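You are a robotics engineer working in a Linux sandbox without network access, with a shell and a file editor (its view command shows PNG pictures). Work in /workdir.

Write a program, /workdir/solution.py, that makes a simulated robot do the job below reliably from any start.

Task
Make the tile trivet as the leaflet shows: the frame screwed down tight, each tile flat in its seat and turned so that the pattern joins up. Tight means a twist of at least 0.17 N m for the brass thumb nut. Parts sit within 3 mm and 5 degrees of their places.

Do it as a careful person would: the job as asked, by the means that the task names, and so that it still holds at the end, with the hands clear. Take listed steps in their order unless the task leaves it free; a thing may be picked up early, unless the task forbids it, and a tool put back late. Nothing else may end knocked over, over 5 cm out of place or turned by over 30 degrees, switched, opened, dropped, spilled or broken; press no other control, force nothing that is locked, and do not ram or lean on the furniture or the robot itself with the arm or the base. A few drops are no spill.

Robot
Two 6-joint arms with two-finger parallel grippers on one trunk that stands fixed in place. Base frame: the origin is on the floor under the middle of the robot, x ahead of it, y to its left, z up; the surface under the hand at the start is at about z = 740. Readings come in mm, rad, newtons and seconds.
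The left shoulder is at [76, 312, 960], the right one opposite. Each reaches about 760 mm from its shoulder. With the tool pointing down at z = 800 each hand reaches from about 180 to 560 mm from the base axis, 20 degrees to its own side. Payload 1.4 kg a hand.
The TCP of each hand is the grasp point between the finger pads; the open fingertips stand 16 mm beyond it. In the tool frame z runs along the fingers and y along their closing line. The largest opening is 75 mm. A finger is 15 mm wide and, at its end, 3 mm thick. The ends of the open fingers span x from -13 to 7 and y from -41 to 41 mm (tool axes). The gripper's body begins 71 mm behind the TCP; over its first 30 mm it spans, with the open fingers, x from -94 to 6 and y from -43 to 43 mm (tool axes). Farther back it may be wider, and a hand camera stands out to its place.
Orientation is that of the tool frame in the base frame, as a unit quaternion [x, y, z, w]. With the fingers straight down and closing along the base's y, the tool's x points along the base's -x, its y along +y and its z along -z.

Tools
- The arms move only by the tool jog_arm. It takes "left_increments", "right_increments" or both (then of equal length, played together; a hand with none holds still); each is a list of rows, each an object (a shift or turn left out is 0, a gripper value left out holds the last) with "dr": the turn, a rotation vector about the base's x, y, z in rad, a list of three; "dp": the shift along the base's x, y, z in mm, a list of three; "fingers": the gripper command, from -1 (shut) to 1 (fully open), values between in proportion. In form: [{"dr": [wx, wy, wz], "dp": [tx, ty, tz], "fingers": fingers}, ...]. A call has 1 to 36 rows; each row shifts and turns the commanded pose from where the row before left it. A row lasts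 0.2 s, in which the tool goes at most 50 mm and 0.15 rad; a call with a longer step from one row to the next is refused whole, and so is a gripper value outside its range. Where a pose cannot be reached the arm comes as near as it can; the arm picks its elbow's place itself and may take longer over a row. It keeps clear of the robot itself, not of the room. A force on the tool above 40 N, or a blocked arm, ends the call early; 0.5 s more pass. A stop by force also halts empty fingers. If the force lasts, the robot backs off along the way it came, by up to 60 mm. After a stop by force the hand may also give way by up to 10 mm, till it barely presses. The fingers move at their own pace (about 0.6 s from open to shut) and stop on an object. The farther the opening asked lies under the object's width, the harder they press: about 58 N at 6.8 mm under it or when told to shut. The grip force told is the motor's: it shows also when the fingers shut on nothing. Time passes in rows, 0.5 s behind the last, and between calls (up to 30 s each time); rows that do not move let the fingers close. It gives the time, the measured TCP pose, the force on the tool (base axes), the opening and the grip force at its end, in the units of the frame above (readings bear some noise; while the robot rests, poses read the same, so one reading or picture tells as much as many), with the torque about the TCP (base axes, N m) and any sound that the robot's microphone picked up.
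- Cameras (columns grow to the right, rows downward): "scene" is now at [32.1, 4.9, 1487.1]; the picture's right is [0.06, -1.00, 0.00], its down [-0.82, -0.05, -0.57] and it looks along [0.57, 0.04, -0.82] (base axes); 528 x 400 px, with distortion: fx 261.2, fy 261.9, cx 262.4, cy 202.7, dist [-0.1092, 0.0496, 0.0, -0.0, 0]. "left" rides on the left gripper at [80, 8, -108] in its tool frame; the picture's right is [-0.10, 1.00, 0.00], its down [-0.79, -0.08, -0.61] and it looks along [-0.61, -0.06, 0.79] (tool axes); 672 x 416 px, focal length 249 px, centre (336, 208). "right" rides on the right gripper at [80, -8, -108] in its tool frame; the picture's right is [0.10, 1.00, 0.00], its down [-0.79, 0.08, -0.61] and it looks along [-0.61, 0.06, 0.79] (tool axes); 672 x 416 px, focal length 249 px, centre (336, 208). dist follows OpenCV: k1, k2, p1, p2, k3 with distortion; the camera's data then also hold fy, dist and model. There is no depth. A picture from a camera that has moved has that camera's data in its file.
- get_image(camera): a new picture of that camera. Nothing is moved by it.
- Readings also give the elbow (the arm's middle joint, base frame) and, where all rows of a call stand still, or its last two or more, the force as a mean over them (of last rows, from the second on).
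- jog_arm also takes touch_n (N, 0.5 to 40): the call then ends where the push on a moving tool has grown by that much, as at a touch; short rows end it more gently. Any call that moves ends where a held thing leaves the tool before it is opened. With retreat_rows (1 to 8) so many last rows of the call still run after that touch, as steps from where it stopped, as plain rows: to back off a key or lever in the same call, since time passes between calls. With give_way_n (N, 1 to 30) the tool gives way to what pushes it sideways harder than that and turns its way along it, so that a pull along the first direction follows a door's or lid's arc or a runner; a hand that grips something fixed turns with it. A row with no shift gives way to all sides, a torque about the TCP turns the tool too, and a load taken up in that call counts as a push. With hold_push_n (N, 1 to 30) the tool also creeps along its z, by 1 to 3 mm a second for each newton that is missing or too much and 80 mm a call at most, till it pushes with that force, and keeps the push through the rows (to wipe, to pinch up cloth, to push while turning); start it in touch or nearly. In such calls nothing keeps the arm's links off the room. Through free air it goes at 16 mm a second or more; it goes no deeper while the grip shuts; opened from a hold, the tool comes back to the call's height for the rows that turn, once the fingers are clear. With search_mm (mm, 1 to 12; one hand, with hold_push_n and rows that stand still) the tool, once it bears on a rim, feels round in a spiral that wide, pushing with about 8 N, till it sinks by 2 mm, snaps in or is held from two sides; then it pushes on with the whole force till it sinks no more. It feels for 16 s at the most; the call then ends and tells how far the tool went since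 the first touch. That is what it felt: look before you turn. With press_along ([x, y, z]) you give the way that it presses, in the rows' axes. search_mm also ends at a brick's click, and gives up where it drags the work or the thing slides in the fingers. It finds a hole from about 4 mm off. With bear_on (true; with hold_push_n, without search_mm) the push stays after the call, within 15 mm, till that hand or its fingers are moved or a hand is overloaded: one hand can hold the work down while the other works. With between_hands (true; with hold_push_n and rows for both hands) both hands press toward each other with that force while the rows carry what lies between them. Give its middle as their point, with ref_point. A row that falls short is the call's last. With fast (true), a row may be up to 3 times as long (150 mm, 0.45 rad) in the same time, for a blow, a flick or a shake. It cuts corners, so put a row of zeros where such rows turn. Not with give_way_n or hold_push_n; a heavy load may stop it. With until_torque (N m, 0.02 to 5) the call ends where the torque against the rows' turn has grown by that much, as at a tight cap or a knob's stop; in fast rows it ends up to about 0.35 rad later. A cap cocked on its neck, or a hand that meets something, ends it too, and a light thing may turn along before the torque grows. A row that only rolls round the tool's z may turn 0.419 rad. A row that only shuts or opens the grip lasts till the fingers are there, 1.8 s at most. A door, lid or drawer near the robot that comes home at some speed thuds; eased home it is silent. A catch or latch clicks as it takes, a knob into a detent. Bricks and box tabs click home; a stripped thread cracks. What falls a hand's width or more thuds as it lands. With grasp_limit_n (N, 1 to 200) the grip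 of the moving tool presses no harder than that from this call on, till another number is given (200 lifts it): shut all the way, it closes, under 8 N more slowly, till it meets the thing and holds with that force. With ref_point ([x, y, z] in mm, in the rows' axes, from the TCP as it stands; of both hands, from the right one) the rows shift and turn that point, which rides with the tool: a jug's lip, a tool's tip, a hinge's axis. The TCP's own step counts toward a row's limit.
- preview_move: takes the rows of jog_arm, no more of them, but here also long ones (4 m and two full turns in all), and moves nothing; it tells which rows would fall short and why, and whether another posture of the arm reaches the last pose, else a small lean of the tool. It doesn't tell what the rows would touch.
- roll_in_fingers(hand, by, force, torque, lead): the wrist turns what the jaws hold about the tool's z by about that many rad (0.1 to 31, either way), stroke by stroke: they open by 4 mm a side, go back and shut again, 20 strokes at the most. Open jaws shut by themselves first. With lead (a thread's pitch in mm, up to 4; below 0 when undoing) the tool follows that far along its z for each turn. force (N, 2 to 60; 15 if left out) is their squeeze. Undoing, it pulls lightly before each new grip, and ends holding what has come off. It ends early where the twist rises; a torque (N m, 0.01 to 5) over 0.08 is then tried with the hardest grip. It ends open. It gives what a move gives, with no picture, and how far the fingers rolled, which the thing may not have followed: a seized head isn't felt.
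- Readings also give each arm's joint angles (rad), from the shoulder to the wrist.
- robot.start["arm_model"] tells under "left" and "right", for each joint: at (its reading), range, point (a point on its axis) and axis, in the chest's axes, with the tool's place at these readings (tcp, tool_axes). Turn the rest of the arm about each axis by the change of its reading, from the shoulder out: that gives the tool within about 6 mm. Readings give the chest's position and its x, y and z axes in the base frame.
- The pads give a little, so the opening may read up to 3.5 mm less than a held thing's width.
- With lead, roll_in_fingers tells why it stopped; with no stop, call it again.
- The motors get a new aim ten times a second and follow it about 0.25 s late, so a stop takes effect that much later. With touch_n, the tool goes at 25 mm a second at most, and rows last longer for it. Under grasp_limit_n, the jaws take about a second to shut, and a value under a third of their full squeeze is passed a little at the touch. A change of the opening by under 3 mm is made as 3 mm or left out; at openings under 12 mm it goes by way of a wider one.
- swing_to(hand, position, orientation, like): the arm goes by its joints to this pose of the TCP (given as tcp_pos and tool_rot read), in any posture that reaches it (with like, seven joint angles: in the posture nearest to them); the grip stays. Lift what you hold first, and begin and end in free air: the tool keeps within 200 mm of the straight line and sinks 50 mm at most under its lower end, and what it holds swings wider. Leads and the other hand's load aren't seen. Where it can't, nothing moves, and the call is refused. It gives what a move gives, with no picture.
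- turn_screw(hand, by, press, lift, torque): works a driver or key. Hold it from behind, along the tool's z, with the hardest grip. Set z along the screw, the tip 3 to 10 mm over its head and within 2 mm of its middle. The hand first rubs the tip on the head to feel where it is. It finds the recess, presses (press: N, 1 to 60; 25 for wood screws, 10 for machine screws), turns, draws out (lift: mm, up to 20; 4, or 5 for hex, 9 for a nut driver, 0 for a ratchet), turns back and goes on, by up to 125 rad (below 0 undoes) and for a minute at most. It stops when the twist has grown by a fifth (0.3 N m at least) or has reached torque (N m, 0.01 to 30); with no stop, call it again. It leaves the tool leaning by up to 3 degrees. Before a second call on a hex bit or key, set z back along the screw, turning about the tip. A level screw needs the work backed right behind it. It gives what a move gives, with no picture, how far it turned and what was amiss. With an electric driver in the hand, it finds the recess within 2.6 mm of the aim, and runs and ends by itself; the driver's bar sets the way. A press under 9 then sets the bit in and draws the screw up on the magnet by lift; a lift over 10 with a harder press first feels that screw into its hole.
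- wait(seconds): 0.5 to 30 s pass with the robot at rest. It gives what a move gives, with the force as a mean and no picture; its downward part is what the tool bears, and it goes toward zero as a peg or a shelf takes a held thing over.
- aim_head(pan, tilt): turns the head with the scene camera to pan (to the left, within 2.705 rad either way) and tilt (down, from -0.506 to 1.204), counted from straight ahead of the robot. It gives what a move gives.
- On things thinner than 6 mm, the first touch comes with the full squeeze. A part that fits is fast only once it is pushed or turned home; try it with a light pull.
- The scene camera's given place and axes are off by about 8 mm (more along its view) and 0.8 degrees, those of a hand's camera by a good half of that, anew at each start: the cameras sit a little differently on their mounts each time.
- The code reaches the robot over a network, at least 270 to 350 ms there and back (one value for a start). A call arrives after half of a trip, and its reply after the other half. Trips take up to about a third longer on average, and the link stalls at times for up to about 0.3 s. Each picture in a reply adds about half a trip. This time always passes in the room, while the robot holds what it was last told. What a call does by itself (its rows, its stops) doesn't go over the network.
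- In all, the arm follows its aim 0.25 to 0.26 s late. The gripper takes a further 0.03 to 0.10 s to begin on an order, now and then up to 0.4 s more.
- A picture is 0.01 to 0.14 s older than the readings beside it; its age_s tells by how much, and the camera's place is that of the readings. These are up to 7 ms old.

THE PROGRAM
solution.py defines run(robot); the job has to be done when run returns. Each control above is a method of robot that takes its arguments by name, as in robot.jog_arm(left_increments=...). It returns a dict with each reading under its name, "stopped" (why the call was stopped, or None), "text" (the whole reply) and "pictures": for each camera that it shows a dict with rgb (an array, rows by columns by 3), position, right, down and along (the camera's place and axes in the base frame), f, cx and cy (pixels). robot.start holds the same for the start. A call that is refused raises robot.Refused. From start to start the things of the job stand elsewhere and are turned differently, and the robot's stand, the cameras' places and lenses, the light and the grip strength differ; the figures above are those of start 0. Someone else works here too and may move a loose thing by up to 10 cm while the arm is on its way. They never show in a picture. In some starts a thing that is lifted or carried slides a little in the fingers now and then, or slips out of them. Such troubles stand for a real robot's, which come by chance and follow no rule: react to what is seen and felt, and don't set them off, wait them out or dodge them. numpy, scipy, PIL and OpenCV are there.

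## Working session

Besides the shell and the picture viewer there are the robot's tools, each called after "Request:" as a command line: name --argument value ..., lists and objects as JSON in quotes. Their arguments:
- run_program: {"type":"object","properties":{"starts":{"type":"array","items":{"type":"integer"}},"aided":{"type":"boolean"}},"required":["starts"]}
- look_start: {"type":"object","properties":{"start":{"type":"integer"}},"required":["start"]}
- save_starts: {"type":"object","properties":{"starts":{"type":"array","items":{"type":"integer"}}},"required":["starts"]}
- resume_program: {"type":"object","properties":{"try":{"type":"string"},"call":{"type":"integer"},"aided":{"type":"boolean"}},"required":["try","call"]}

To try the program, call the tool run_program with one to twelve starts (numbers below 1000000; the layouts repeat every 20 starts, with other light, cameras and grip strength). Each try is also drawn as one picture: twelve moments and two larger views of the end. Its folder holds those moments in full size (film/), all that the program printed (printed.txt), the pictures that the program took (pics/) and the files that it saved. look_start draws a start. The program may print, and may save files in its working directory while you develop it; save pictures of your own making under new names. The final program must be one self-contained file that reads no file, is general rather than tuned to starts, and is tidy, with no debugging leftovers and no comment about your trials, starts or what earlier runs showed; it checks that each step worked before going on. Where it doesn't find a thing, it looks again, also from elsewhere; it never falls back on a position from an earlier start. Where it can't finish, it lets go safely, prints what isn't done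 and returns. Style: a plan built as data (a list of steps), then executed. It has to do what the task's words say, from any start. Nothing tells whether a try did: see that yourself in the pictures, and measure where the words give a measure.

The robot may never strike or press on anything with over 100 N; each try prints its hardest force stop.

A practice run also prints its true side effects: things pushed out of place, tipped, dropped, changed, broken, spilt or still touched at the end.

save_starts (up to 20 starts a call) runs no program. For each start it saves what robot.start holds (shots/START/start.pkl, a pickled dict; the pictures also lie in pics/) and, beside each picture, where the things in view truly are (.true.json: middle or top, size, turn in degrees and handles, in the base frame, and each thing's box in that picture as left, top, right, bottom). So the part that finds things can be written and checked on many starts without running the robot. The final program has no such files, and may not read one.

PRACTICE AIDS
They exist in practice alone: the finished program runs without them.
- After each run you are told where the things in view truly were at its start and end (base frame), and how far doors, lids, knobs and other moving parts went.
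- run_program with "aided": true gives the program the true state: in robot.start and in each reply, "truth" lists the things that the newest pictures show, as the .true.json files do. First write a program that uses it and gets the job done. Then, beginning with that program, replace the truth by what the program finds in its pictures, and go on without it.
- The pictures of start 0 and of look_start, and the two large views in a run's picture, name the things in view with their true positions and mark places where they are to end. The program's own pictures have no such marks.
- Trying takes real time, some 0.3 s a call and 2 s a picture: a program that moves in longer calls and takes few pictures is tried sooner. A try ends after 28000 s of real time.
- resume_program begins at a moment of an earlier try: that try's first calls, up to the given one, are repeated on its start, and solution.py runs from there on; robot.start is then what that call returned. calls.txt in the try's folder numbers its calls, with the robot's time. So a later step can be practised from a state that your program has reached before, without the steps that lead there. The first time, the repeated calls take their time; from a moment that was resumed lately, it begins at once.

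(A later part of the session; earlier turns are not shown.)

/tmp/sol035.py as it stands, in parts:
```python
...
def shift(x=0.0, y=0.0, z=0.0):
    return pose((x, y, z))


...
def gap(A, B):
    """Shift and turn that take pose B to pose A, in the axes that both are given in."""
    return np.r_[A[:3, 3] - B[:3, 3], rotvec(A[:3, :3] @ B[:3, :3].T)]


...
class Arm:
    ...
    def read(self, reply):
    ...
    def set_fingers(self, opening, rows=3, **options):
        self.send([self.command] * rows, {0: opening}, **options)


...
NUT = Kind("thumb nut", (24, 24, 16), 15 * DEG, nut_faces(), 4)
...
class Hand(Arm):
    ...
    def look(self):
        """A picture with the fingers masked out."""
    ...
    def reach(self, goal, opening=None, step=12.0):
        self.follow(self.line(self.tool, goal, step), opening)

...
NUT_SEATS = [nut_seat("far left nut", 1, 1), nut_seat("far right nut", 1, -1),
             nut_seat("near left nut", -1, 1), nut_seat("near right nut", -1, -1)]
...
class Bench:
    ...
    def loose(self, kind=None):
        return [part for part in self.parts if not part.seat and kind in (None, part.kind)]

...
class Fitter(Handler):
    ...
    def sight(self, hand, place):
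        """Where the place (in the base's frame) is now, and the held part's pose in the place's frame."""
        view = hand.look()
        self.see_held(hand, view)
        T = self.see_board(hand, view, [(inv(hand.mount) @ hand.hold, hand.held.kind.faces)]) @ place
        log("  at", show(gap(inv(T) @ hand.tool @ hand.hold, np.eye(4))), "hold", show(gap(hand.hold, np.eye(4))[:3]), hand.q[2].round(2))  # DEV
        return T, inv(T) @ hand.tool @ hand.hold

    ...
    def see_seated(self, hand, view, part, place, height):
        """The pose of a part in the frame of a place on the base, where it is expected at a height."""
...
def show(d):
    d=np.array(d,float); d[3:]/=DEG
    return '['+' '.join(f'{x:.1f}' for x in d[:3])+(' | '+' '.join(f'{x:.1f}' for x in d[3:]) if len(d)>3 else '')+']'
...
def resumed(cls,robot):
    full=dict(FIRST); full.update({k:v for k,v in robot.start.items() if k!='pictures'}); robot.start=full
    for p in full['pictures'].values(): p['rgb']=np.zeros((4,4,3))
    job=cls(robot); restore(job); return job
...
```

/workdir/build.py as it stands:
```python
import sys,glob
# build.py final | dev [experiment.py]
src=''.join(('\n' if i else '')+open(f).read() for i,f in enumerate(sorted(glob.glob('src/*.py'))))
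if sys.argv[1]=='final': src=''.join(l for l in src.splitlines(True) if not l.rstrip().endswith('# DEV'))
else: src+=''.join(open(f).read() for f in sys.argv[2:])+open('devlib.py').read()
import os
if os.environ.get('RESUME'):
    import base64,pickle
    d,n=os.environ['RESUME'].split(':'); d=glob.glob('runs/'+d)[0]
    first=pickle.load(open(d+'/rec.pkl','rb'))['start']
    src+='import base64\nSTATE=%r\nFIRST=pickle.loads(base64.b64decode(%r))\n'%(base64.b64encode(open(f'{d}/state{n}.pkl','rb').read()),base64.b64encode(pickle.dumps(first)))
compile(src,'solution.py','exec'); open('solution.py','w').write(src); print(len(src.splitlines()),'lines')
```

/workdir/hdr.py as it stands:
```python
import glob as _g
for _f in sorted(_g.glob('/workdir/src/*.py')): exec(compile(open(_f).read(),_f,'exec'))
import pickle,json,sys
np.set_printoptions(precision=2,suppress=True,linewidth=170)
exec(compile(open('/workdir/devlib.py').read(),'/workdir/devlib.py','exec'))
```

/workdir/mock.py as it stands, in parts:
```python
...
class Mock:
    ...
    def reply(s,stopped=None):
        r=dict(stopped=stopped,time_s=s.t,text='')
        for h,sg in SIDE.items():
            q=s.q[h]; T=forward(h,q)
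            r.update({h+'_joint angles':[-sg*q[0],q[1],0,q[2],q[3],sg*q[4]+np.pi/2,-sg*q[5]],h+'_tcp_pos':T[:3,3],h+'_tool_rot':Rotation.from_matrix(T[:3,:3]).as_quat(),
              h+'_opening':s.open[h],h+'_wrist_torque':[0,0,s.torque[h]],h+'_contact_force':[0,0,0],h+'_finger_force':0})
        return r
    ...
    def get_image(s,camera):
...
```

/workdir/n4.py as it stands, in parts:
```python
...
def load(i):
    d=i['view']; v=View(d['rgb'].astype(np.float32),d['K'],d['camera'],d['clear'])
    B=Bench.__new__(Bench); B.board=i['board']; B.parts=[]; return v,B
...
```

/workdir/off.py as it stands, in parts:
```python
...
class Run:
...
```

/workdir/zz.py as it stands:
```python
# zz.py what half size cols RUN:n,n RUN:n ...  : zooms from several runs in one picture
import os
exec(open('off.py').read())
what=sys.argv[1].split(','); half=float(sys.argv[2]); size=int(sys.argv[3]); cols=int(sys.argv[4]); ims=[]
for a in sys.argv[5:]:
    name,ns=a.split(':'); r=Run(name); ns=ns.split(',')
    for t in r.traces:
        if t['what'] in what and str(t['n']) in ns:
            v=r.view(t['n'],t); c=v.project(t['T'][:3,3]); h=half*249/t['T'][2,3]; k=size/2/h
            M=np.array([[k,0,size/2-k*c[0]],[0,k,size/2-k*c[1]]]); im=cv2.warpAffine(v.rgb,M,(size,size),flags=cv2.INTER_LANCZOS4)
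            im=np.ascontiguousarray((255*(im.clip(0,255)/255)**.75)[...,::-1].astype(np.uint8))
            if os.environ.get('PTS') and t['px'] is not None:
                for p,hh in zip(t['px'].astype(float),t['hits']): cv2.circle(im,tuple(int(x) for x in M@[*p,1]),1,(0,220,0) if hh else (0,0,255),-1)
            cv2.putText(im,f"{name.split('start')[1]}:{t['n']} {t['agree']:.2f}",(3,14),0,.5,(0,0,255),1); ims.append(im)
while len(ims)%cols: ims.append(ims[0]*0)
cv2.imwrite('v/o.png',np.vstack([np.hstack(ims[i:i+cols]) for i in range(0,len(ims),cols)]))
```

View /workdir/v/o.png

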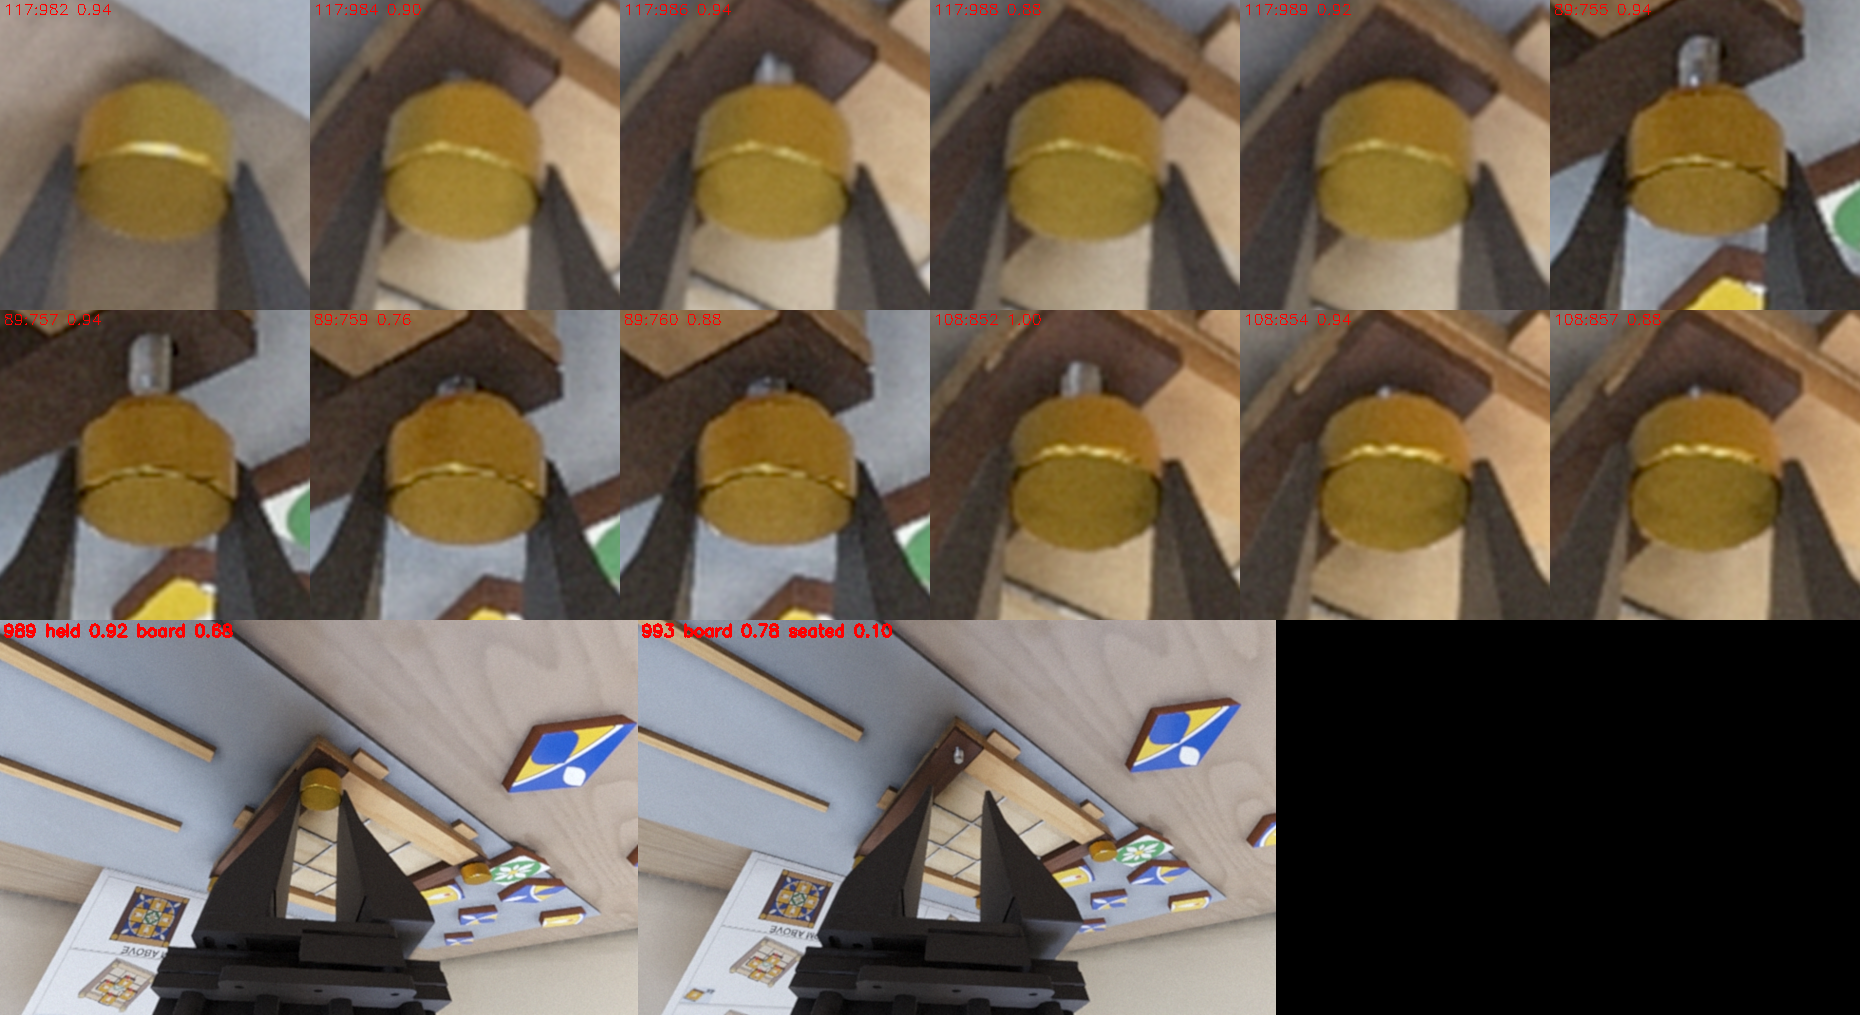

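```bash
cd /workdir; cat devlib.py; ls runs/035_start103/ | head -30; sed -n 244,252p runs/035_start103/calls.txt | cut -c1-150; sed -n 1,30p src/b_arm.py; sed -n 118,150p src/b_arm.py
```

```text
import pickle, time, traceback
np.set_printoptions(precision=1,suppress=True,linewidth=200)
class Rec:
    """dev only: records calls"""
    me=None
    def __init__(s,r): s.r=r; s.start=r.start; s.Refused=r.Refused; s.calls=[]; s.t=0; s.n=0; s.truth=r.start.get('truth'); s.lines=[]; s.traces=[]; s.moves=[]; Rec.me=s
    def __getattr__(s,name):
        def f(**k):
            try: o=getattr(s.r,name)(**k)
            except s.Refused as e: s.calls.append((name,k,str(e))); log('REFUSED',name,str(e)[:200]); raise
            s.n+=1; s.t=o.get('time_s',s.t)
            if o.get('pictures') and 'truth' in o: s.truth=o['truth']
            if o.get('stopped'): log('STOPPED',o['stopped'])
            c=dict(o)
            if o.get('pictures'): c['pictures']={n:{a:b for a,b in p.items() if a!='rgb'} for n,p in o['pictures'].items()}
            s.calls.append((name,k,c))
            return o
        return f
    def save(s):
        open('log.txt','w').write('\n'.join(s.lines)+'\n')
        st=dict(s.start); st['pictures']={n:{a:b for a,b in p.items() if a!='rgb'} for n,p in st['pictures'].items()}
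        pickle.dump(dict(start=st,calls=s.calls,traces=s.traces,moves=s.moves),open('rec.pkl','wb'))
def log(*a):
    r=Rec.me
    if r: r.lines.append(f'{r.n:4d} {r.t:5.0f} '+' '.join(str(x) for x in a))
def show(d):
    d=np.array(d,float); d[3:]/=DEG
    return '['+' '.join(f'{x:.1f}' for x in d[:3])+(' | '+' '.join(f'{x:.1f}' for x in d[3:]) if len(d)>3 else '')+']'
def trace(hand,view,what,f):
    r=Rec.me
    if r: r.traces.append(dict(n=r.n,hand=hand.name,what=what,T=f.T,cov=f.cov,agree=f.agree,px=None if f.points is None else view.project(apply(f.T,f.points)).astype(np.float16),hits=f.hits,q=hand.q,camera=view.camera,mount=hand.mount,opening=hand.opening))
    if f.agree<.6: log('  weak',what,round(f.agree,2),f.count)
def describe(m):
    if m.hand is None: return 'NONE'
    t=m.grip.tool; side=np.arcsin(t[2,1])/DEG; lean=np.arctan2(-t[2,0],-t[2,2])/DEG
    return f"{m.hand.name} lean{lean:.0f} side{side:.0f} az{yaw_of(m.start@t@FINGERS_DOWN)/DEG:.0f} tip{apply(t,TIP)}"+(' rough' if m.grip.rough else '')+(' final' if m.final else f' to {m.end[:2,3]}')+f" cost{m.cost:.1f}"
_send=Arm.send
def _logged(self,c,*a,**k):
    q0=self.q.copy(); e=self.boost.copy(); _send(self,c,*a,**k)
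    if Rec.me: Rec.me.moves.append((Rec.me.n,self.name,q0,np.array(c),self.q.copy(),e))
Arm.send=_logged
_run=run
def run(robot):
    r=Rec(robot); t0=time.process_time()
    try: (globals().get('experiment') or _run)(r)
    except Exception: log(traceback.format_exc()); print(traceback.format_exc()[-700:])
    finally: log('cpu',round(time.process_time()-t0)); r.save(); print('calls',r.n,'time',r.t,'cpu',round(time.process_time()-t0))
KINDS={k.name:k for k in (LIGHT_RAIL,DARK_RAIL,NUT)+TILES}
def checkpoint(job,tag=''):
    r=Rec.me; log('CHECKPOINT',r.n,tag)
    st=dict(board=job.board,scene_camera=job.scene_camera,parts=[(p.kind.name,p.T,p.seat.name if p.seat else None,p.failures,p.astray) for p in job.parts],
      hands=[dict({k:v for k,v in vars(h).items() if k not in('robot','reply','held','sightings')},held=job.parts.index(h.held) if h.held else None) for h in job.hands])
    pickle.dump(st,open(f'state{r.n}.pkl','wb'))
def restore(job):
    import base64
    st=pickle.loads(base64.b64decode(STATE)); seats={s.name:s for s in SEATS}
    job.board,job.scene_camera=st['board'],st['scene_camera']
    job.parts=[Part(KINDS[k],T,seats.get(s),*f) for k,T,s,*f in st['parts']]; job.surveyed=True
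    for h,d in zip(job.hands,st['hands']):
        vars(h).update(d); h.held=None if d['held'] is None else job.parts[d['held']]
def resumed(cls,robot):
    full=dict(FIRST); full.update({k:v for k,v in robot.start.items() if k!='pictures'}); robot.start=full
    for p in full['pictures'].values(): p['rgb']=np.zeros((4,4,3))
    job=cls(robot); restore(job); return job
def truth_near(T):
    r=Rec.me
    if not r or not r.truth or not any('base' not in t['name'] and 'board' not in t['name'] for t in r.truth): return ''
    t=min((t for t in r.truth if 'base' not in t['name'] and 'board' not in t['name']),key=lambda t:norm(np.array(t['centre'])-T[:3,3]+[8,8,0]))
    return f"true {t['name'][:6]} {t['centre']} yaw{t['yaw']} tilt{t['tilt']}"
calls.txt
film
film.png
log.txt
pics
printed.txt
rec.pkl
solution.py
state100.pkl
state1086.pkl
state1284.pkl
state1285.pkl
state159.pkl
state212.pkl
state22.pkl
state38.pkl
state4.pkl
state40.pkl
state504.pkl
state69.pkl
state7.pkl
state729.pkl
state752.pkl
state919.pkl
state981.pkl
244 426.5 s get_image
245 431.5 s jog_arm
246 432.5 s jog_arm
247 433.6 s jog_arm
248 435.4 s jog_arm
249 437.9 s jog_arm
250 438.2 s get_image
251 440.0 s jog_arm
252 441.1 s swing_to

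# ---------------------------------------------------------------- arm geometry
# Joints: base yaw, shoulder, elbow, wrist pitch, wrist side, roll.

SIDE = {"left": 1.0, "right": -1.0}
UPPER_ARM, FOREARM, ELBOW_BEND = 264.0, float(np.hypot(245, 60)), float(np.arctan2(60, 245))
WRIST, HAND, TCP_OFFSET, SHOULDER_OFFSET = 74.05, 166.3, 44.0, 20.0
JOINT_LOW = np.array([-2.5, -1.5, 0.40, -1.53, -1.53, -2.05])
JOINT_HIGH = np.array([2.5, 2.05, 3.05, 1.53, 1.53, 2.05])
FINGERS_DOWN = turn(y=np.pi)
TIP = np.array([6.0, 0.0, 16.0])  # the corner of the fingertips that is lowest when the hand leans outward
FULL_OPENING = 75.0
BULK = np.array([[83, 0, -112, 18], [-44, 0, -120, 58], [-44, 0, -166, 55], [-44, 0, -230, 55]]  # camera, body, wrist: x, y, z, radius
                + [[x, y, -79, 12] for x in range(-86, 0, 14) for y in (-35, 35)])  # the body's front edges
STAND = np.array([160.0, 440.0, 845.0])  # the robot's own stand: its front, its ends, its top
STAND_ROOM, FOOT_RADIUS = 22.0, 58.0


def base_of(name):
    return np.array([60.0, 300.0 * SIDE[name], 960.0])


def forward(name, q):
    fore, lean = q[1] + q[2] - ELBOW_BEND, np.pi - q[1] - q[2] - q[3]
    out = SHOULDER_OFFSET + UPPER_ARM * np.sin(q[1]) + FOREARM * np.sin(fore) + WRIST * np.sin(lean)
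    up = UPPER_ARM * np.cos(q[1]) + FOREARM * np.cos(fore) - WRIST * np.cos(lean)
    R = (turn(z=q[0]) @ turn(y=-lean) @ turn(x=q[4]) @ FINGERS_DOWN @ turn(z=q[5]))[:3, :3]
    return pose(base_of(name) + [out * np.cos(q[0]), out * np.sin(q[0]), up] + R @ [TCP_OFFSET, 0, HAND], R)




class Arm:
    """One arm: its readings, its calibration, and moves that allow for the joints' friction."""

    def __init__(self, robot, name):
        self.robot, self.name = robot, name
        self.calibration = np.zeros(11)  # joint zeros, sag of shoulder and elbow, shift of the base
        self.boost = np.zeros((2, 6))  # what pulses have lacked lately, going up and down
        self.read(robot.start)
        self.command = self.q.copy()

    def read(self, reply):
        s = SIDE[self.name]
        a = np.array(reply[self.name + "_joint angles"])
        q = np.array([-s * a[0], a[1], a[3], a[4], s * (a[5] - np.pi / 2), -s * a[6]])
        told = pose(reply[self.name + "_tcp_pos"], Rotation.from_quat(reply[self.name + "_tool_rot"]).as_matrix())
        weight = 1 / np.array([0.1, 0.1, 0.1, 1e-3, 1e-3, 1e-3])
        J = jacobian(lambda j: forward(self.name, j), q) * weight[:, None]
        self.q = q + np.linalg.solve(J.T @ J + np.eye(6) / 1e-3 ** 2, J.T @ (gap(told, forward(self.name, q)) * weight))
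        self.opening = reply[self.name + "_opening"]
        self.reply = reply

    def true_pose(self, q, calibration=None):
        c = self.calibration if calibration is None else calibration
        return pose(c[8:]) @ forward(self.name, q + self.joint_errors(q, c))

    @staticmethod
    def joint_errors(q, c):
        return c[:6] + np.r_[0, c[6:8] * gravity_load(q), 0, 0, 0]

    @property
    def tool(self):
```

```bash
cd /workdir; cat src/f_hand.py
```

```text
# ---------------------------------------------------------------- a hand with its camera

SAFE_Z = 805.0  # clear of everything on the bench
PARKING = {"left": 400.0, "right": -490.0}  # y at which a hand waits, out of the scene camera's view
BODY_ROW = 270  # from this row on a hand's picture shows the gripper's body
COARSE, FINE = ((2, 6), (1, 5), (1, 3)), ((1, 4), (1, 3))


@functools.lru_cache(16)
def hand_points(opening):
    """Points on the fingers' lower edges and balls for the rest of the hand, with their radii."""
    z = np.array([16, 13, 10, 6, 2, -4, -12.9])
    share = (16 - z) / 28.9
    near = np.c_[6 + 0 * z, 1.92 + 5.44 * share, z]
    far = np.c_[-5 - 26.5 * share, 1.92 + 1.1 * share, z]
    outer = np.r_[near, far, [[0.5, 1.92, 16], [6, 16, -35], [6, 26, -57], [-69, 10, -57]]]
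    one = np.r_[outer, outer[:15] * [1, 0, 1]] + [0, opening / 2, 0]
    points = np.r_[one, one * [1, -1, 1], BULK[:, :3]]
    return points, np.r_[np.zeros(2 * len(one)), BULK[:, 3]] + 9 * (points[:, 0] < -60)  # the far side's height is less sure


@functools.cache
def surface_of(kind):
    """Points along a part's edges."""
    if kind is NUT:
        return np.r_[circle(0, 0, -8, 7.4), circle(0, 0, -3, 11), circle(0, 0, 8, 11)]
    along = np.linspace(-0.5, 0.5, kind.size[0] // 5)
    edges = [(t, s) for t in along for s in (-0.5, 0.5)] + [(s, t) for t in np.linspace(-0.5, 0.5, 10) for s in (-0.5, 0.5)]
    return np.array([(x, y, z) for x, y in edges for z in (-0.5, 0.5)]) * kind.size


def prior_in(frame, mm, degrees):
    """The information on a pose that is known so well along and about the axes of a frame."""
    weight = tolerance(frame, mm, degrees)
    return weight.T @ weight


class Hand(Arm):
    """An arm that sees: it knows where its camera sits and where the part in its fingers is."""

    def __init__(self, robot, name):
        super().__init__(robot, name)
        self.mount = inv(forward(name, self.q)) @ make_view(robot.start["pictures"][name]).camera
        self.parking = PARKING[name]
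        self.sightings = []  # (joints, fit of the base)
        self.board = None  # the base's pose as last seen from about here
        self.held, self.hold = None, None  # the part, and its pose in the tool's frame

    def picture(self):
        view = make_view(self.robot.get_image(camera=self.name)["pictures"][self.name])
        view.camera = self.tool @ self.mount
        view.clear[BODY_ROW:] = False
        return view

    def look(self):
        """A picture with the fingers masked out."""
        view = self.picture()
        fingers = np.zeros(view.clear.shape, np.uint8)
        for points in finger_points(self.opening):
            outline = cv2.convexHull(np.float32(view.project(apply(inv(self.mount), points))))
            cv2.fillConvexPoly(fingers, np.int32(np.rint(outline)), 1)
        view.clear &= cv2.dilate(fingers, np.ones((3, 3))) == 0
        return view

    def find_mount(self):
        """Finds the camera's true place from where it sees the open fingers."""
        view, faces = self.picture(), finger_faces(self.opening)
        nominal = inv(self.mount)
        found = fit(view, search(view, nominal, faces, 24, 2), faces, loose_prior(5, 0.5), COARSE, expected=nominal)
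        if found.agree < 0.6:
            raise Trouble(f"the {self.name} camera does not show the fingers clearly")
        self.mount = inv(found.T)

    def calibrate(self, board):
        """Fits the arm's own errors to the sightings of the base."""
        spread = np.r_[np.full(6, 0.03), 0.02, 0.02, 20, 20, 4, np.full(3, 0.004)]
        slack = np.diag(np.r_[np.full(3, 1.0), np.full(3, 0.003)] ** 2)
        weights = [np.linalg.cholesky(np.linalg.inv(found.cov + slack)).T for _, found in self.sightings]

        def mount_for(c):
            return pose(TIP) @ turn(*c[11:]) @ pose(-TIP) @ self.mount

        def errors(x):
            c = x * spread
            return np.concatenate([x] + [weight @ gap(inv(self.true_pose(q, c[:11]) @ mount_for(c)) @ board, found.T)
                                         for weight, (q, found) in zip(weights, self.sightings)])

        best = least_squares(errors, np.zeros(14), loss="soft_l1", f_scale=2).x * spread
        self.calibration = best[:11]
        return mount_for(best)

    def lowest(self, T):
        """The height of the lowest point of the hand and its load at a tool pose."""
        points, radii = hand_points(self.opening)
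        heights = apply(T, points)[:, 2] - radii
        if self.held:
            heights = np.r_[heights, apply(T @ self.hold, surface_of(self.held.kind))[:, 2]]
        return heights.min()

    def raised(self, T):
        """A tool pose lifted till the hand is clear of the bench and, if that helps, of the robot's stand."""
        T = shift(z=max(0.0, SAFE_Z - self.lowest(T))) @ T
        higher = (shift(z=lift) @ T for lift in range(0, 130, 6))
        return next((lifted for lifted in higher if room_from_stand(self.name, self.joints_for(lifted)) > -4), T)

    def reach(self, goal, opening=None, step=12.0):
        self.follow(self.line(self.tool, goal, step), opening)

    def travel(self, goal, opening=None):
        """Up, across above everything on the bench, and down to the goal."""
        start, self.board = self.tool, None
        above_start, above_goal = self.raised(start), self.raised(goal)
        first, last = self.joints_for(above_start), self.joints_for(above_goal)
        count = int(max(np.abs(last - first) / [0.07, 0.07, 0.07, 0.12, 0.12, 0.12])) + 2
        shares = (1 - np.cos(np.linspace(0, np.pi, count + 1)[1:])) / 4 + np.linspace(0, 0.5, count + 1)[1:]
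        across = [self.joints_for(self.raised(self.true_pose(first + (last - first) * share))) for share in shares]
        up = self.line(start, above_start, 20) if above_start[2, 3] > start[2, 3] else []
        down = self.line(above_goal, goal, 15) if above_goal[2, 3] > goal[2, 3] else []
        self.follow(up + across + down, opening, len(up))

    def park(self):
        goal = hand_pose((240, self.parking, 985), 0.3 * SIDE[self.name], 15 * DEG)
        if norm(gap(goal, self.tool)[:3]) > 25:
            self.travel(goal, None if self.held else FULL_OPENING)
```

```bash
cd /workdir; cat > x1.py <<'EOF'
def prepare(robot,seat_index,hold):
    job=resumed(Assembler,robot); hand=job.hands[1]; hand.read(robot.start); hand.command=hand.q.copy()
    part=min(job.loose(NUT),key=lambda p:p.T[0,3]); hand.held=part; hand.hold=np.array(hold); seat=NUT_SEATS[seat_index]; hand.board=None
    return job,hand,part,seat
def experiment(robot):
    job,hand,part,seat=prepare(robot,0,HOLD)
    T,at=job.sight(hand,seat.T)
    hand.held=None
    hand.set_fingers(hand.opening+7,rows=4)
    at,agree=job.see_seated(hand,hand.look(),part,seat.T,5.5); print('opened',show(gap(at,np.eye(4))),agree)
    hand.reach(shift(z=25)@hand.tool,step=7)
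    at,agree=job.see_seated(hand,hand.look(),part,seat.T,5.5); print('risen',show(gap(at,np.eye(4))),agree)
EOF
cat > mkhold.py <<'EOF'
exec(open('off.py').read())
t=Run(sys.argv[1]).at(int(sys.argv[2]))['held']; open('xh.py','w').write('HOLD=%r\n'%(t['mount']@t['T']).tolist())
EOF
python3 mkhold.py 035_start103 244; RESUME=035_start103:212 python3 build.py dev xh.py x1.py
```

```text
2550 lines
```

Request:
resume_program --try "035_start103" --call 247

```text
start 103: the program ran to its end; ended at 440 s after 5 calls; force stops 0; side effects: none; picture: runs/036_start103/film.png
truly, at the start (base frame, mm): light frame rail middle [533.0, -243.0, 760.0], turned 0.0 degrees; light frame rail middle [533.0, -355.0, 760.0], turned 0.0 degrees; dark frame rail middle [533.0, -299.0, 760.0], turned 0.0 degrees; dark frame rail middle [533.0, -411.0, 760.0], turned 0.0 degrees; middle tile middle [467.0, 99.0, 754.0], turned -53.0 degrees; edge tile middle [458.0, 203.0, 754.0], turned 71.0 degrees; edge tile middle [532.0, 329.0, 754.0], turned 86.0 degrees; edge tile middle [569.0, 116.0, 754.0], turned -142.0 degrees; edge tile middle [673.0, 197.0, 754.0], turned 84.0 degrees; corner tile middle [431.0, 365.0, 754.0], turned -169.0 degrees; corner tile middle [355.0, 260.0, 746.0], turned 83.0 degrees; corner tile middle [683.0, 118.0, 754.0], turned -123.0 degrees; corner tile middle [701.0, 271.0, 754.0], turned -24.0 degrees; brass thumb nut middle [495.0, -566.0, 748.0], turned -101.0 degrees; brass thumb nut middle [402.0, -499.0, 749.0], turned -13.0 degrees; brass thumb nut middle [701.0, -434.0, 756.0], turned -43.0 degrees
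truly, at the end (base frame, mm): light frame rail middle [625.0, -75.0, 763.0], turned 90.0 degrees; light frame rail middle [442.0, -75.0, 763.0], turned 90.0 degrees; dark frame rail middle [534.0, 16.0, 763.0], turned 0.0 degrees; dark frame rail middle [533.0, -166.0, 763.0], turned 0.0 degrees; middle tile middle [467.0, 99.0, 754.0], turned -53.0 degrees; edge tile middle [458.0, 203.0, 754.0], turned 71.0 degrees; edge tile middle [532.0, 329.0, 754.0], turned 86.0 degrees; edge tile middle [569.0, 116.0, 754.0], turned -142.0 degrees; edge tile middle [673.0, 197.0, 754.0], turned 84.0 degrees; corner tile middle [431.0, 365.0, 754.0], turned -169.0 degrees; corner tile middle [355.0, 260.0, 746.0], turned 83.0 degrees; corner tile middle [683.0, 118.0, 754.0], turned -123.0 degrees; corner tile middle [701.0, 271.0, 754.0], turned -24.0 degrees; brass thumb nut middle [495.0, -566.0, 748.0], turned -101.0 degrees; brass thumb nut middle [625.0, 16.0, 783.0], turned 24.0 degrees; brass thumb nut middle [701.0, -434.0, 756.0], turned -43.0 degrees
opened [0.7 0.3 6.0 | 0.2 -0.1 -0.0] 0.9878048780487805
risen [0.3 0.4 5.9 | -0.1 0.0 -0.0] 0.8795180722891566
calls 5 time 439.3 cpu 0
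```

```bash
cd /workdir; cat runs/036_start103/log.txt | cut -c1-130; python3 - <<'EOF'
import pickle
for d,rng in (('036',range(0,5)),('035',range(246,250))):
    R=pickle.load(open(f'/workdir/runs/{d}_start103/rec.pkl','rb')); C=[c for c in R['calls'] if isinstance(c[2],dict)]
    if d=='036': print(R['start']['right_tcp_pos'],R['start']['right_opening'],R['start']['time_s'])
    for i in rng: print(d,i,C[i][0],C[i][2].get('right_tcp_pos'),C[i][2].get('right_opening'),C[i][2].get('time_s'),[[round(x,1) for x in r['dp']] for r in C[i][1].get('right_increments',[])])
EOF
sed -i 's/^    at,agree=job.see_seated(hand,hand.look(),part,seat.T,5.5); print(.opened.*//; s/^    T,at=job.sight.*//' x1.py; RESUME=035_start103:212 python3 build.py dev xh.py x1.py
```

```text
   1     0   at [3.8 2.0 6.4 | 0.4 -1.4 30.2] hold [2.7 0.9 17.0] 0.96
   3   436   seated [0.7 0.3 6.0 | 0.2 -0.1 -0.0] height 6.0 0.99 
   5   439   seated [0.3 0.4 5.9 | -0.1 0.0 -0.0] height 5.9 0.88 
   5   439 cpu 0
[625.5, 8.5, 788.6] 22.4 433.6
036 0 get_image None None None []
036 1 jog_arm [625.3, 8.7, 788.6] 29.4 436.1 [[0.0, 0.0, 0.0], [0.0, 0.0, 0.0], [0.0, 0.0, 0.0], [0.0, 0.0, 0.0]]
036 2 get_image None None None []
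036 3 jog_arm [624.2, 8.2, 810.5] 29.4 439.3 [[5.8, 3.5, 38.7], [-0.3, -0.2, 6.5], [-0.3, -0.2, 6.5], [-0.2, -0.1, 3.8], [-0.1, -0.0, 1.4], [0.0, 0.0, 0.0], [0.0, 0.0, 0.0], [-5.2, -2.8, -32.1]]
036 4 get_image None None None []
035 246 jog_arm [625.4, 8.4, 788.7] 22.4 433.6 [[-0.1, 0.4, 0.1]]
035 247 jog_arm [625.2, 8.6, 788.7] 29.4 435.4 [[0.0, 0.0, 0.0], [0.0, 0.0, 0.0], [0.0, 0.0, 0.0], [0.0, 0.0, 0.0]]
035 248 jog_arm [624.2, 7.9, 810.3] 29.4 437.9 [[5.9, 3.4, 38.7], [-0.3, -0.2, 6.5], [-0.3, -0.2, 6.5], [-0.2, -0.1, 3.8], [-0.1, -0.0, 1.4], [0.0, 0.0, 0.0], [0.0, 0.0, 0.0], [-5.1, -2.8, -32.1]]
035 249 get_image None None None []
2550 lines
```

Request:
resume_program --try "035_start103" --call 247

```text
start 103: the program ran to its end; ended at 439 s after 3 calls; force stops 0; side effects: none; picture: runs/037_start103/film.png
truly, at the start (base frame, mm): light frame rail middle [533.0, -243.0, 760.0], turned 0.0 degrees; light frame rail middle [533.0, -355.0, 760.0], turned 0.0 degrees; dark frame rail middle [533.0, -299.0, 760.0], turned 0.0 degrees; dark frame rail middle [533.0, -411.0, 760.0], turned 0.0 degrees; middle tile middle [467.0, 99.0, 754.0], turned -53.0 degrees; edge tile middle [458.0, 203.0, 754.0], turned 71.0 degrees; edge tile middle [532.0, 329.0, 754.0], turned 86.0 degrees; edge tile middle [569.0, 116.0, 754.0], turned -142.0 degrees; edge tile middle [673.0, 197.0, 754.0], turned 84.0 degrees; corner tile middle [431.0, 365.0, 754.0], turned -169.0 degrees; corner tile middle [355.0, 260.0, 746.0], turned 83.0 degrees; corner tile middle [683.0, 118.0, 754.0], turned -123.0 degrees; corner tile middle [701.0, 271.0, 754.0], turned -24.0 degrees; brass thumb nut middle [495.0, -566.0, 748.0], turned -101.0 degrees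; brass thumb nut middle [402.0, -499.0, 749.0], turned -13.0 degrees; brass thumb nut middle [701.0, -434.0, 756.0], turned -43.0 degrees
truly, at the end (base frame, mm): light frame rail middle [625.0, -75.0, 763.0], turned 90.0 degrees; light frame rail middle [442.0, -75.0, 763.0], turned 90.0 degrees; dark frame rail middle [534.0, 16.0, 763.0], turned 0.0 degrees; dark frame rail middle [533.0, -166.0, 763.0], turned 0.0 degrees; middle tile middle [467.0, 99.0, 754.0], turned -53.0 degrees; edge tile middle [458.0, 203.0, 754.0], turned 71.0 degrees; edge tile middle [532.0, 329.0, 754.0], turned 86.0 degrees; edge tile middle [569.0, 116.0, 754.0], turned -142.0 degrees; edge tile middle [673.0, 197.0, 754.0], turned 84.0 degrees; corner tile middle [431.0, 365.0, 754.0], turned -169.0 degrees; corner tile middle [355.0, 260.0, 746.0], turned 83.0 degrees; corner tile middle [682.0, 119.0, 754.0], turned -122.0 degrees; corner tile middle [701.0, 271.0, 754.0], turned -24.0 degrees; brass thumb nut middle [495.0, -566.0, 748.0], turned -101.0 degrees; brass thumb nut middle [738.0, 123.0, 758.0], turned -30.0 degrees; brass thumb nut middle [701.0, -434.0, 756.0], turned -43.0 degrees
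risen [-0.5 0.6 5.9 | 0.0 0.0 -0.0] 0.2826086956521739
calls 3 time 437.9 cpu 0
```

```bash
cd /workdir; cat > x0.py <<'EOF'
def prepare(robot,seat_index,hold):
    job=resumed(Assembler,robot); hand=job.hands[1]; hand.read(robot.start); hand.command=hand.q.copy()
    part=min(job.loose(NUT),key=lambda p:p.T[0,3]); hand.held=part; hand.hold=np.array(hold); seat=NUT_SEATS[seat_index]; hand.board=None
    return job,hand,part,seat
def chk(job,hand,part,seat,tag):
    at,agree=job.see_seated(hand,hand.look(),part,seat.T,5.5); print(tag,show(gap(at,np.eye(4))),round(agree,2))
EOF
cat > x1.py <<'EOF'
def experiment(robot):
    job,hand,part,seat=prepare(robot,0,HOLD); hand.held=None
    hand.set_fingers(hand.opening+7,rows=4)
    chk(job,hand,part,seat,'opened')
    hand.reach(shift(z=25)@hand.tool,step=7)
    chk(job,hand,part,seat,'risen')
EOF
RESUME=035_start103:212 python3 build.py dev xh.py x0.py x1.py
```

```text
2550 lines
```

Request:
resume_program --try "035_start103" --call 247

```text
start 103: the program ran to its end; ended at 439 s after 4 calls; force stops 0; side effects: none; picture: runs/038_start103/film.png
truly, at the start (base frame, mm): light frame rail middle [533.0, -243.0, 760.0], turned 0.0 degrees; light frame rail middle [533.0, -355.0, 760.0], turned 0.0 degrees; dark frame rail middle [533.0, -299.0, 760.0], turned 0.0 degrees; dark frame rail middle [533.0, -411.0, 760.0], turned 0.0 degrees; middle tile middle [467.0, 99.0, 754.0], turned -53.0 degrees; edge tile middle [458.0, 203.0, 754.0], turned 71.0 degrees; edge tile middle [532.0, 329.0, 754.0], turned 86.0 degrees; edge tile middle [569.0, 116.0, 754.0], turned -142.0 degrees; edge tile middle [673.0, 197.0, 754.0], turned 84.0 degrees; corner tile middle [431.0, 365.0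, 754.0], turned -169.0 degrees; corner tile middle [355.0, 260.0, 746.0], turned 83.0 degrees; corner tile middle [683.0, 118.0, 754.0], turned -123.0 degrees; corner tile middle [701.0, 271.0, 754.0], turned -24.0 degrees; brass thumb nut middle [495.0, -566.0, 748.0], turned -101.0 degrees; brass thumb nut middle [402.0, -499.0, 749.0], turned -13.0 degrees; brass thumb nut middle [701.0, -434.0, 756.0], turned -43.0 degrees
truly, at the end (base frame, mm): light frame rail middle [625.0, -75.0, 763.0], turned 90.0 degrees; light frame rail middle [442.0, -75.0, 763.0], turned 90.0 degrees; dark frame rail middle [534.0, 16.0, 763.0], turned 0.0 degrees; dark frame rail middle [533.0, -166.0, 763.0], turned 0.0 degrees; middle tile middle [467.0, 99.0, 754.0], turned -53.0 degrees; edge tile middle [458.0, 203.0, 754.0], turned 71.0 degrees; edge tile middle [532.0, 329.0, 754.0], turned 86.0 degrees; edge tile middle [569.0, 116.0, 754.0], turned -142.0 degrees; edge tile middle [673.0, 197.0, 754.0], turned 84.0 degrees; corner tile middle [431.0, 365.0, 754.0], turned -169.0 degrees; corner tile middle [355.0, 260.0, 746.0], turned 83.0 degrees; corner tile middle [682.0, 119.0, 754.0], turned -122.0 degrees; corner tile middle [701.0, 271.0, 754.0], turned -24.0 degrees; brass thumb nut middle [495.0, -566.0, 748.0], turned -101.0 degrees; brass thumb nut middle [738.0, 123.0, 758.0], turned -30.0 degrees; brass thumb nut middle [701.0, -434.0, 756.0], turned -43.0 degrees
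opened [0.7 -0.7 3.7 | 0.0 0.0 0.0] 0.27
risen [-0.3 0.4 9.8 | -0.1 0.0 -0.0] 0.17
calls 4 time 438.6 cpu 0
```

```bash
cd /workdir; cat > x1.py <<'EOF'
def tell(robot,hand,tag):
    o=robot.get_image(camera='right'); o2=robot.get_image(camera='scene')
    for t in o['truth']:
        if 'nut' in t['name'] and t['centre'][1]>-100 or 'dark' in t['name'] and t['centre'][1]>-100: print(tag,{k:v for k,v in t.items() if k in('name','centre','yaw','tilt')})
def experiment(robot):
    job,hand,part,seat=prepare(robot,0,HOLD); hand.held=None
    tell(robot,hand,'before')
    hand.set_fingers(hand.opening+7,rows=4)
    tell(robot,hand,'opened')
    chk(job,hand,part,seat,'opened')
EOF
RESUME=035_start103:212 python3 build.py dev xh.py x0.py x1.py
```

```text
2554 lines
```

Request:
resume_program --try "035_start103" --call 247 --aided true

```text
start 103: the program ran to its end; ended at 438 s after 6 calls; force stops 0; side effects: none; picture: runs/039_start103/film.png
truly, at the start (base frame, mm): light frame rail middle [533.0, -243.0, 760.0], turned 0.0 degrees; light frame rail middle [533.0, -355.0, 760.0], turned 0.0 degrees; dark frame rail middle [533.0, -299.0, 760.0], turned 0.0 degrees; dark frame rail middle [533.0, -411.0, 760.0], turned 0.0 degrees; middle tile middle [467.0, 99.0, 754.0], turned -53.0 degrees; edge tile middle [458.0, 203.0, 754.0], turned 71.0 degrees; edge tile middle [532.0, 329.0, 754.0], turned 86.0 degrees; edge tile middle [569.0, 116.0, 754.0], turned -142.0 degrees; edge tile middle [673.0, 197.0, 754.0], turned 84.0 degrees; corner tile middle [431.0, 365.0, 754.0], turned -169.0 degrees; corner tile middle [355.0, 260.0, 746.0], turned 83.0 degrees; corner tile middle [683.0, 118.0, 754.0], turned -123.0 degrees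; corner tile middle [701.0, 271.0, 754.0], turned -24.0 degrees; brass thumb nut middle [495.0, -566.0, 748.0], turned -101.0 degrees; brass thumb nut middle [402.0, -499.0, 749.0], turned -13.0 degrees; brass thumb nut middle [701.0, -434.0, 756.0], turned -43.0 degrees
truly, at the end (base frame, mm): light frame rail middle [623.0, -76.0, 763.0], turned 90.0 degrees; light frame rail middle [441.0, -76.0, 763.0], turned 90.0 degrees; dark frame rail middle [532.0, 15.0, 763.0], turned 0.0 degrees; dark frame rail middle [533.0, -166.0, 763.0], turned 0.0 degrees; middle tile middle [467.0, 99.0, 754.0], turned -53.0 degrees; edge tile middle [458.0, 203.0, 754.0], turned 71.0 degrees; edge tile middle [532.0, 329.0, 754.0], turned 86.0 degrees; edge tile middle [569.0, 116.0, 754.0], turned -142.0 degrees; edge tile middle [673.0, 197.0, 754.0], turned 84.0 degrees; corner tile middle [431.0, 365.0, 754.0], turned -169.0 degrees; corner tile middle [355.0, 260.0, 746.0], turned 83.0 degrees; corner tile middle [683.0, 118.0, 754.0], turned -123.0 degrees; corner tile middle [701.0, 271.0, 754.0], turned -24.0 degrees; brass thumb nut middle [495.0, -566.0, 748.0], turned -101.0 degrees; brass thumb nut middle [624.0, 15.0, 783.0], turned 16.0 degrees; brass thumb nut middle [701.0, -434.0, 756.0], turned -43.0 degrees
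before {'name': 'dark frame rail', 'centre': [534.0, 17.0, 763.0], 'yaw': 0.0, 'tilt': 0}
before {'name': 'brass thumb nut', 'centre': [623.0, 15.0, 785.0], 'yaw': 32.0, 'tilt': 9}
opened {'name': 'dark frame rail', 'centre': [532.0, 15.0, 763.0], 'yaw': 0.0, 'tilt': 0}
opened {'name': 'brass thumb nut', 'centre': [624.0, 15.0, 783.0], 'yaw': 16.0, 'tilt': 0}
opened [0.7 0.5 6.2 | 0.3 -0.1 -0.0] 1.0
calls 6 time 436.3 cpu 0
```

```bash
cd /workdir; cat > x1.py <<'EOF'
def experiment(robot):
    job,hand,part,seat=prepare(robot,0,HOLD); hand.held=None
    hand.set_fingers(hand.opening+EXTRA,rows=3); print(hand.opening,hand.reply['right_finger_force'],hand.reply['right_contact_force'],hand.reply['right_tcp_pos'])
    chk(job,hand,part,seat,'eased')
    hand.set_fingers(42,rows=4)
    chk(job,hand,part,seat,'opened')
EXTRA=0.3
EOF
RESUME=035_start103:212 python3 build.py dev xh.py x0.py x1.py
```

```text
2551 lines
```

Request:
resume_program --try "035_start103" --call 247

```text
start 103: the program ran to its end; ended at 439 s after 4 calls; force stops 0; side effects: none; picture: runs/040_start103/film.png
truly, at the start (base frame, mm): light frame rail middle [533.0, -243.0, 760.0], turned 0.0 degrees; light frame rail middle [533.0, -355.0, 760.0], turned 0.0 degrees; dark frame rail middle [533.0, -299.0, 760.0], turned 0.0 degrees; dark frame rail middle [533.0, -411.0, 760.0], turned 0.0 degrees; middle tile middle [467.0, 99.0, 754.0], turned -53.0 degrees; edge tile middle [458.0, 203.0, 754.0], turned 71.0 degrees; edge tile middle [532.0, 329.0, 754.0], turned 86.0 degrees; edge tile middle [569.0, 116.0, 754.0], turned -142.0 degrees; edge tile middle [673.0, 197.0, 754.0], turned 84.0 degrees; corner tile middle [431.0, 365.0, 754.0], turned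 -169.0 degrees; corner tile middle [355.0, 260.0, 746.0], turned 83.0 degrees; corner tile middle [683.0, 118.0, 754.0], turned -123.0 degrees; corner tile middle [701.0, 271.0, 754.0], turned -24.0 degrees; brass thumb nut middle [495.0, -566.0, 748.0], turned -101.0 degrees; brass thumb nut middle [402.0, -499.0, 749.0], turned -13.0 degrees; brass thumb nut middle [701.0, -434.0, 756.0], turned -43.0 degrees
truly, at the end (base frame, mm): light frame rail middle [625.0, -75.0, 763.0], turned 90.0 degrees; light frame rail middle [442.0, -75.0, 763.0], turned 90.0 degrees; dark frame rail middle [534.0, 16.0, 763.0], turned 0.0 degrees; dark frame rail middle [533.0, -166.0, 763.0], turned 0.0 degrees; middle tile middle [467.0, 99.0, 754.0], turned -53.0 degrees; edge tile middle [458.0, 203.0, 754.0], turned 71.0 degrees; edge tile middle [532.0, 329.0, 754.0], turned 86.0 degrees; edge tile middle [569.0, 116.0, 754.0], turned -142.0 degrees; edge tile middle [673.0, 197.0, 754.0], turned 84.0 degrees; corner tile middle [431.0, 365.0, 754.0], turned -169.0 degrees; corner tile middle [355.0, 260.0, 746.0], turned 83.0 degrees; corner tile middle [682.0, 119.0, 754.0], turned -122.0 degrees; corner tile middle [701.0, 271.0, 754.0], turned -24.0 degrees; brass thumb nut middle [495.0, -566.0, 748.0], turned -101.0 degrees; brass thumb nut middle [738.0, 123.0, 758.0], turned -30.0 degrees; brass thumb nut middle [701.0, -434.0, 756.0], turned -43.0 degrees
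22.4 0.0 [-0.4, -0.1, 0.9] [625.2, 8.9, 788.6]
eased [0.8 -1.1 3.7 | 0.1 0.0 0.0] 0.44
opened [-0.1 -0.2 3.9 | 0.0 0.0 -0.0] 0.26
calls 4 time 438.1 cpu 0
```

```bash
cd /workdir; PTS= python3 zz.py seated 22 330 4 040_start103:2,4 036_start103:3
```

```text
(no output)
```

```bash
cd /workdir; python3 - <<'EOF'
import glob,json
for d in sorted(glob.glob('shots/*'),key=lambda d:int(d.split('/')[-1])):
    seen={}
    for f in glob.glob(d+'/**/*.true.json',recursive=True):
        J=json.load(open(f)); J=J if isinstance(J,list) else J.get('things') or J.get('truth')
        for t in J:
            if 'nut' in t['name'] and t.get('tilt',0)>1: seen[tuple(t['centre'])]=t['tilt']
    if seen: print(d,seen)
EOF
for r in 035_start103:230 035_start117:982 034_start89:751; do n=${r#*:}; awk -v n=$n '$1<=n && / with /{l=$0} END{print l}' runs/${r%:*}/log.txt | cut -c1-150; done; grep -h " with " runs/03[345]_*/log.txt | awk '{print}' | wc -l; sed -n 38,56p src/d_models.py; grep -n "def nut_likeness" -A22 src/*.py
```

```text
shots/3 {(402.0, -499.0, 749.0): 10}
shots/11 {(395.0, -400.0, 751.0): 82, (535.0, -484.0, 751.0): 82}
shots/17 {(536.0, -380.0, 749.0): 10}
shots/19 {(575.0, -430.0, 749.0): 10}
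 214   379   with right lean48 side0 az-16 tip[ 0.   0.  -2.5] final cost4.1 [398.1 -510.5 746.5 | 1.3 -1.0 0.0] 
 965  1980   with right lean12 side0 az-60 tip[-4.4  0.  -2.5] final cost2.0 [538.3 -387.8 744.4 | 0.0 -0.0 -0.0] 
 742  1540   with right lean24 side0 az0 tip[-2.8  0.  -2.5] final cost2.2 [603.1 -312.4 750.9 | -0.0 -0.0 0.0] 
746
    return faces


def nut_faces(edge_on=False):
    """Seen nearly edge on, a nut's polished top is as pale as the room, with a dark rim."""
    faces = lathe(0, 0, [(11.75, -3), (11.75, 7.2), (11, 8)], BRASS, 24, side_shade=1, top=WOOD if edge_on else None)
    for face in faces:
        face.colour *= 0.7 if edge_on and 0.3 < face.normal[2] < 0.9 else 1
    faces += lathe(0, 0, [(7.4, -8), (7.4, -3)], BRASS, side_shade=1)
    return faces + [Face(circle(0, 0, -8.05, 3.1), np.array([0, 0, -1.0]), np.float32(RUBBER))]


def tile_glaze(name, per_mm=8):
    """A tile's pattern as a bitmap, and where that lies. Outward is +x, for a corner tile +x +y."""
    image = np.zeros((52 * per_mm, 52 * per_mm, 3), np.uint8)

    def fill(outline, colour, drawn_round):
        points = [np.int32(np.rint(((outline[:, :2] + 26) * per_mm - 0.5) * 16))]
        cv2.fillPoly(image, points, colour, cv2.LINE_AA, 4)
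src/e_spot.py:43:def nut_likeness(view, found, others):
src/e_spot.py-44-    """How well a nut's rims and hole are where a fit has them: its outline is much the same from either end."""
src/e_spot.py-45-    part = view.crop(*extent(view, found.T, NUT.faces, 6))
src/e_spot.py-46-    marked = [Face(face.points, face.normal, np.full(3, 120 + 70 * round(face.normal[2]))) for face in NUT.faces[:-1]]
src/e_spot.py-47-    marked.append(Face(NUT.faces[-1].points, NUT.faces[-1].normal, np.full(3, 255)))
src/e_spot.py-48-    drawn, _, owner = render(part, [(found.T, marked)] + others, 3, (0, 0, 0))
src/e_spot.py-49-    drawn *= cv2.resize(np.float32(owner == 0), drawn.shape[1::-1], interpolation=cv2.INTER_AREA)[..., None]
src/e_spot.py-50-    body = np.uint8(owner[1::3, 1::3] == 0)
src/e_spot.py-51-    near, inside = ((change(body, np.ones((3, 3))) > 0) & part.clear for change in (cv2.dilate, cv2.erode))
src/e_spot.py-52-    if inside.sum() < 30:
src/e_spot.py-53-        return 0.0
src/e_spot.py-54-    rims = np.corrcoef(edge_strength(drawn, 0.8)[near], edge_strength(part.rgb, 0.6)[near])[0, 1]
src/e_spot.py-55-    red = part.rgb[inside][:, 0]
src/e_spot.py-56-    hole = np.mean(red < 0.55 * np.percentile(red, 25)) - np.mean(drawn[inside][:, 0] > 230)
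src/e_spot.py-57-    return float(np.nan_to_num(rims)) + 0.6 * found.agree - 5 * min(abs(hole), 0.05)
src/e_spot.py-58-
src/e_spot.py-59-
src/e_spot.py-60-def spot(view, camera, kind, z, low, high, count):
src/e_spot.py-61-    """The likeliest places of a thing whose top is near the level z, as (score, pose) pairs."""
src/e_spot.py-62-    step = 4.0 if kind is BOARD else 3.0 if kind in RAILS else 2.0
src/e_spot.py-63-    rgb, clear = from_above(view, camera, z, low, high, step)
src/e_spot.py-64-    seen = tones(rgb, 0.7)
src/e_spot.py-65-    channels = cv2.split(seen)
```

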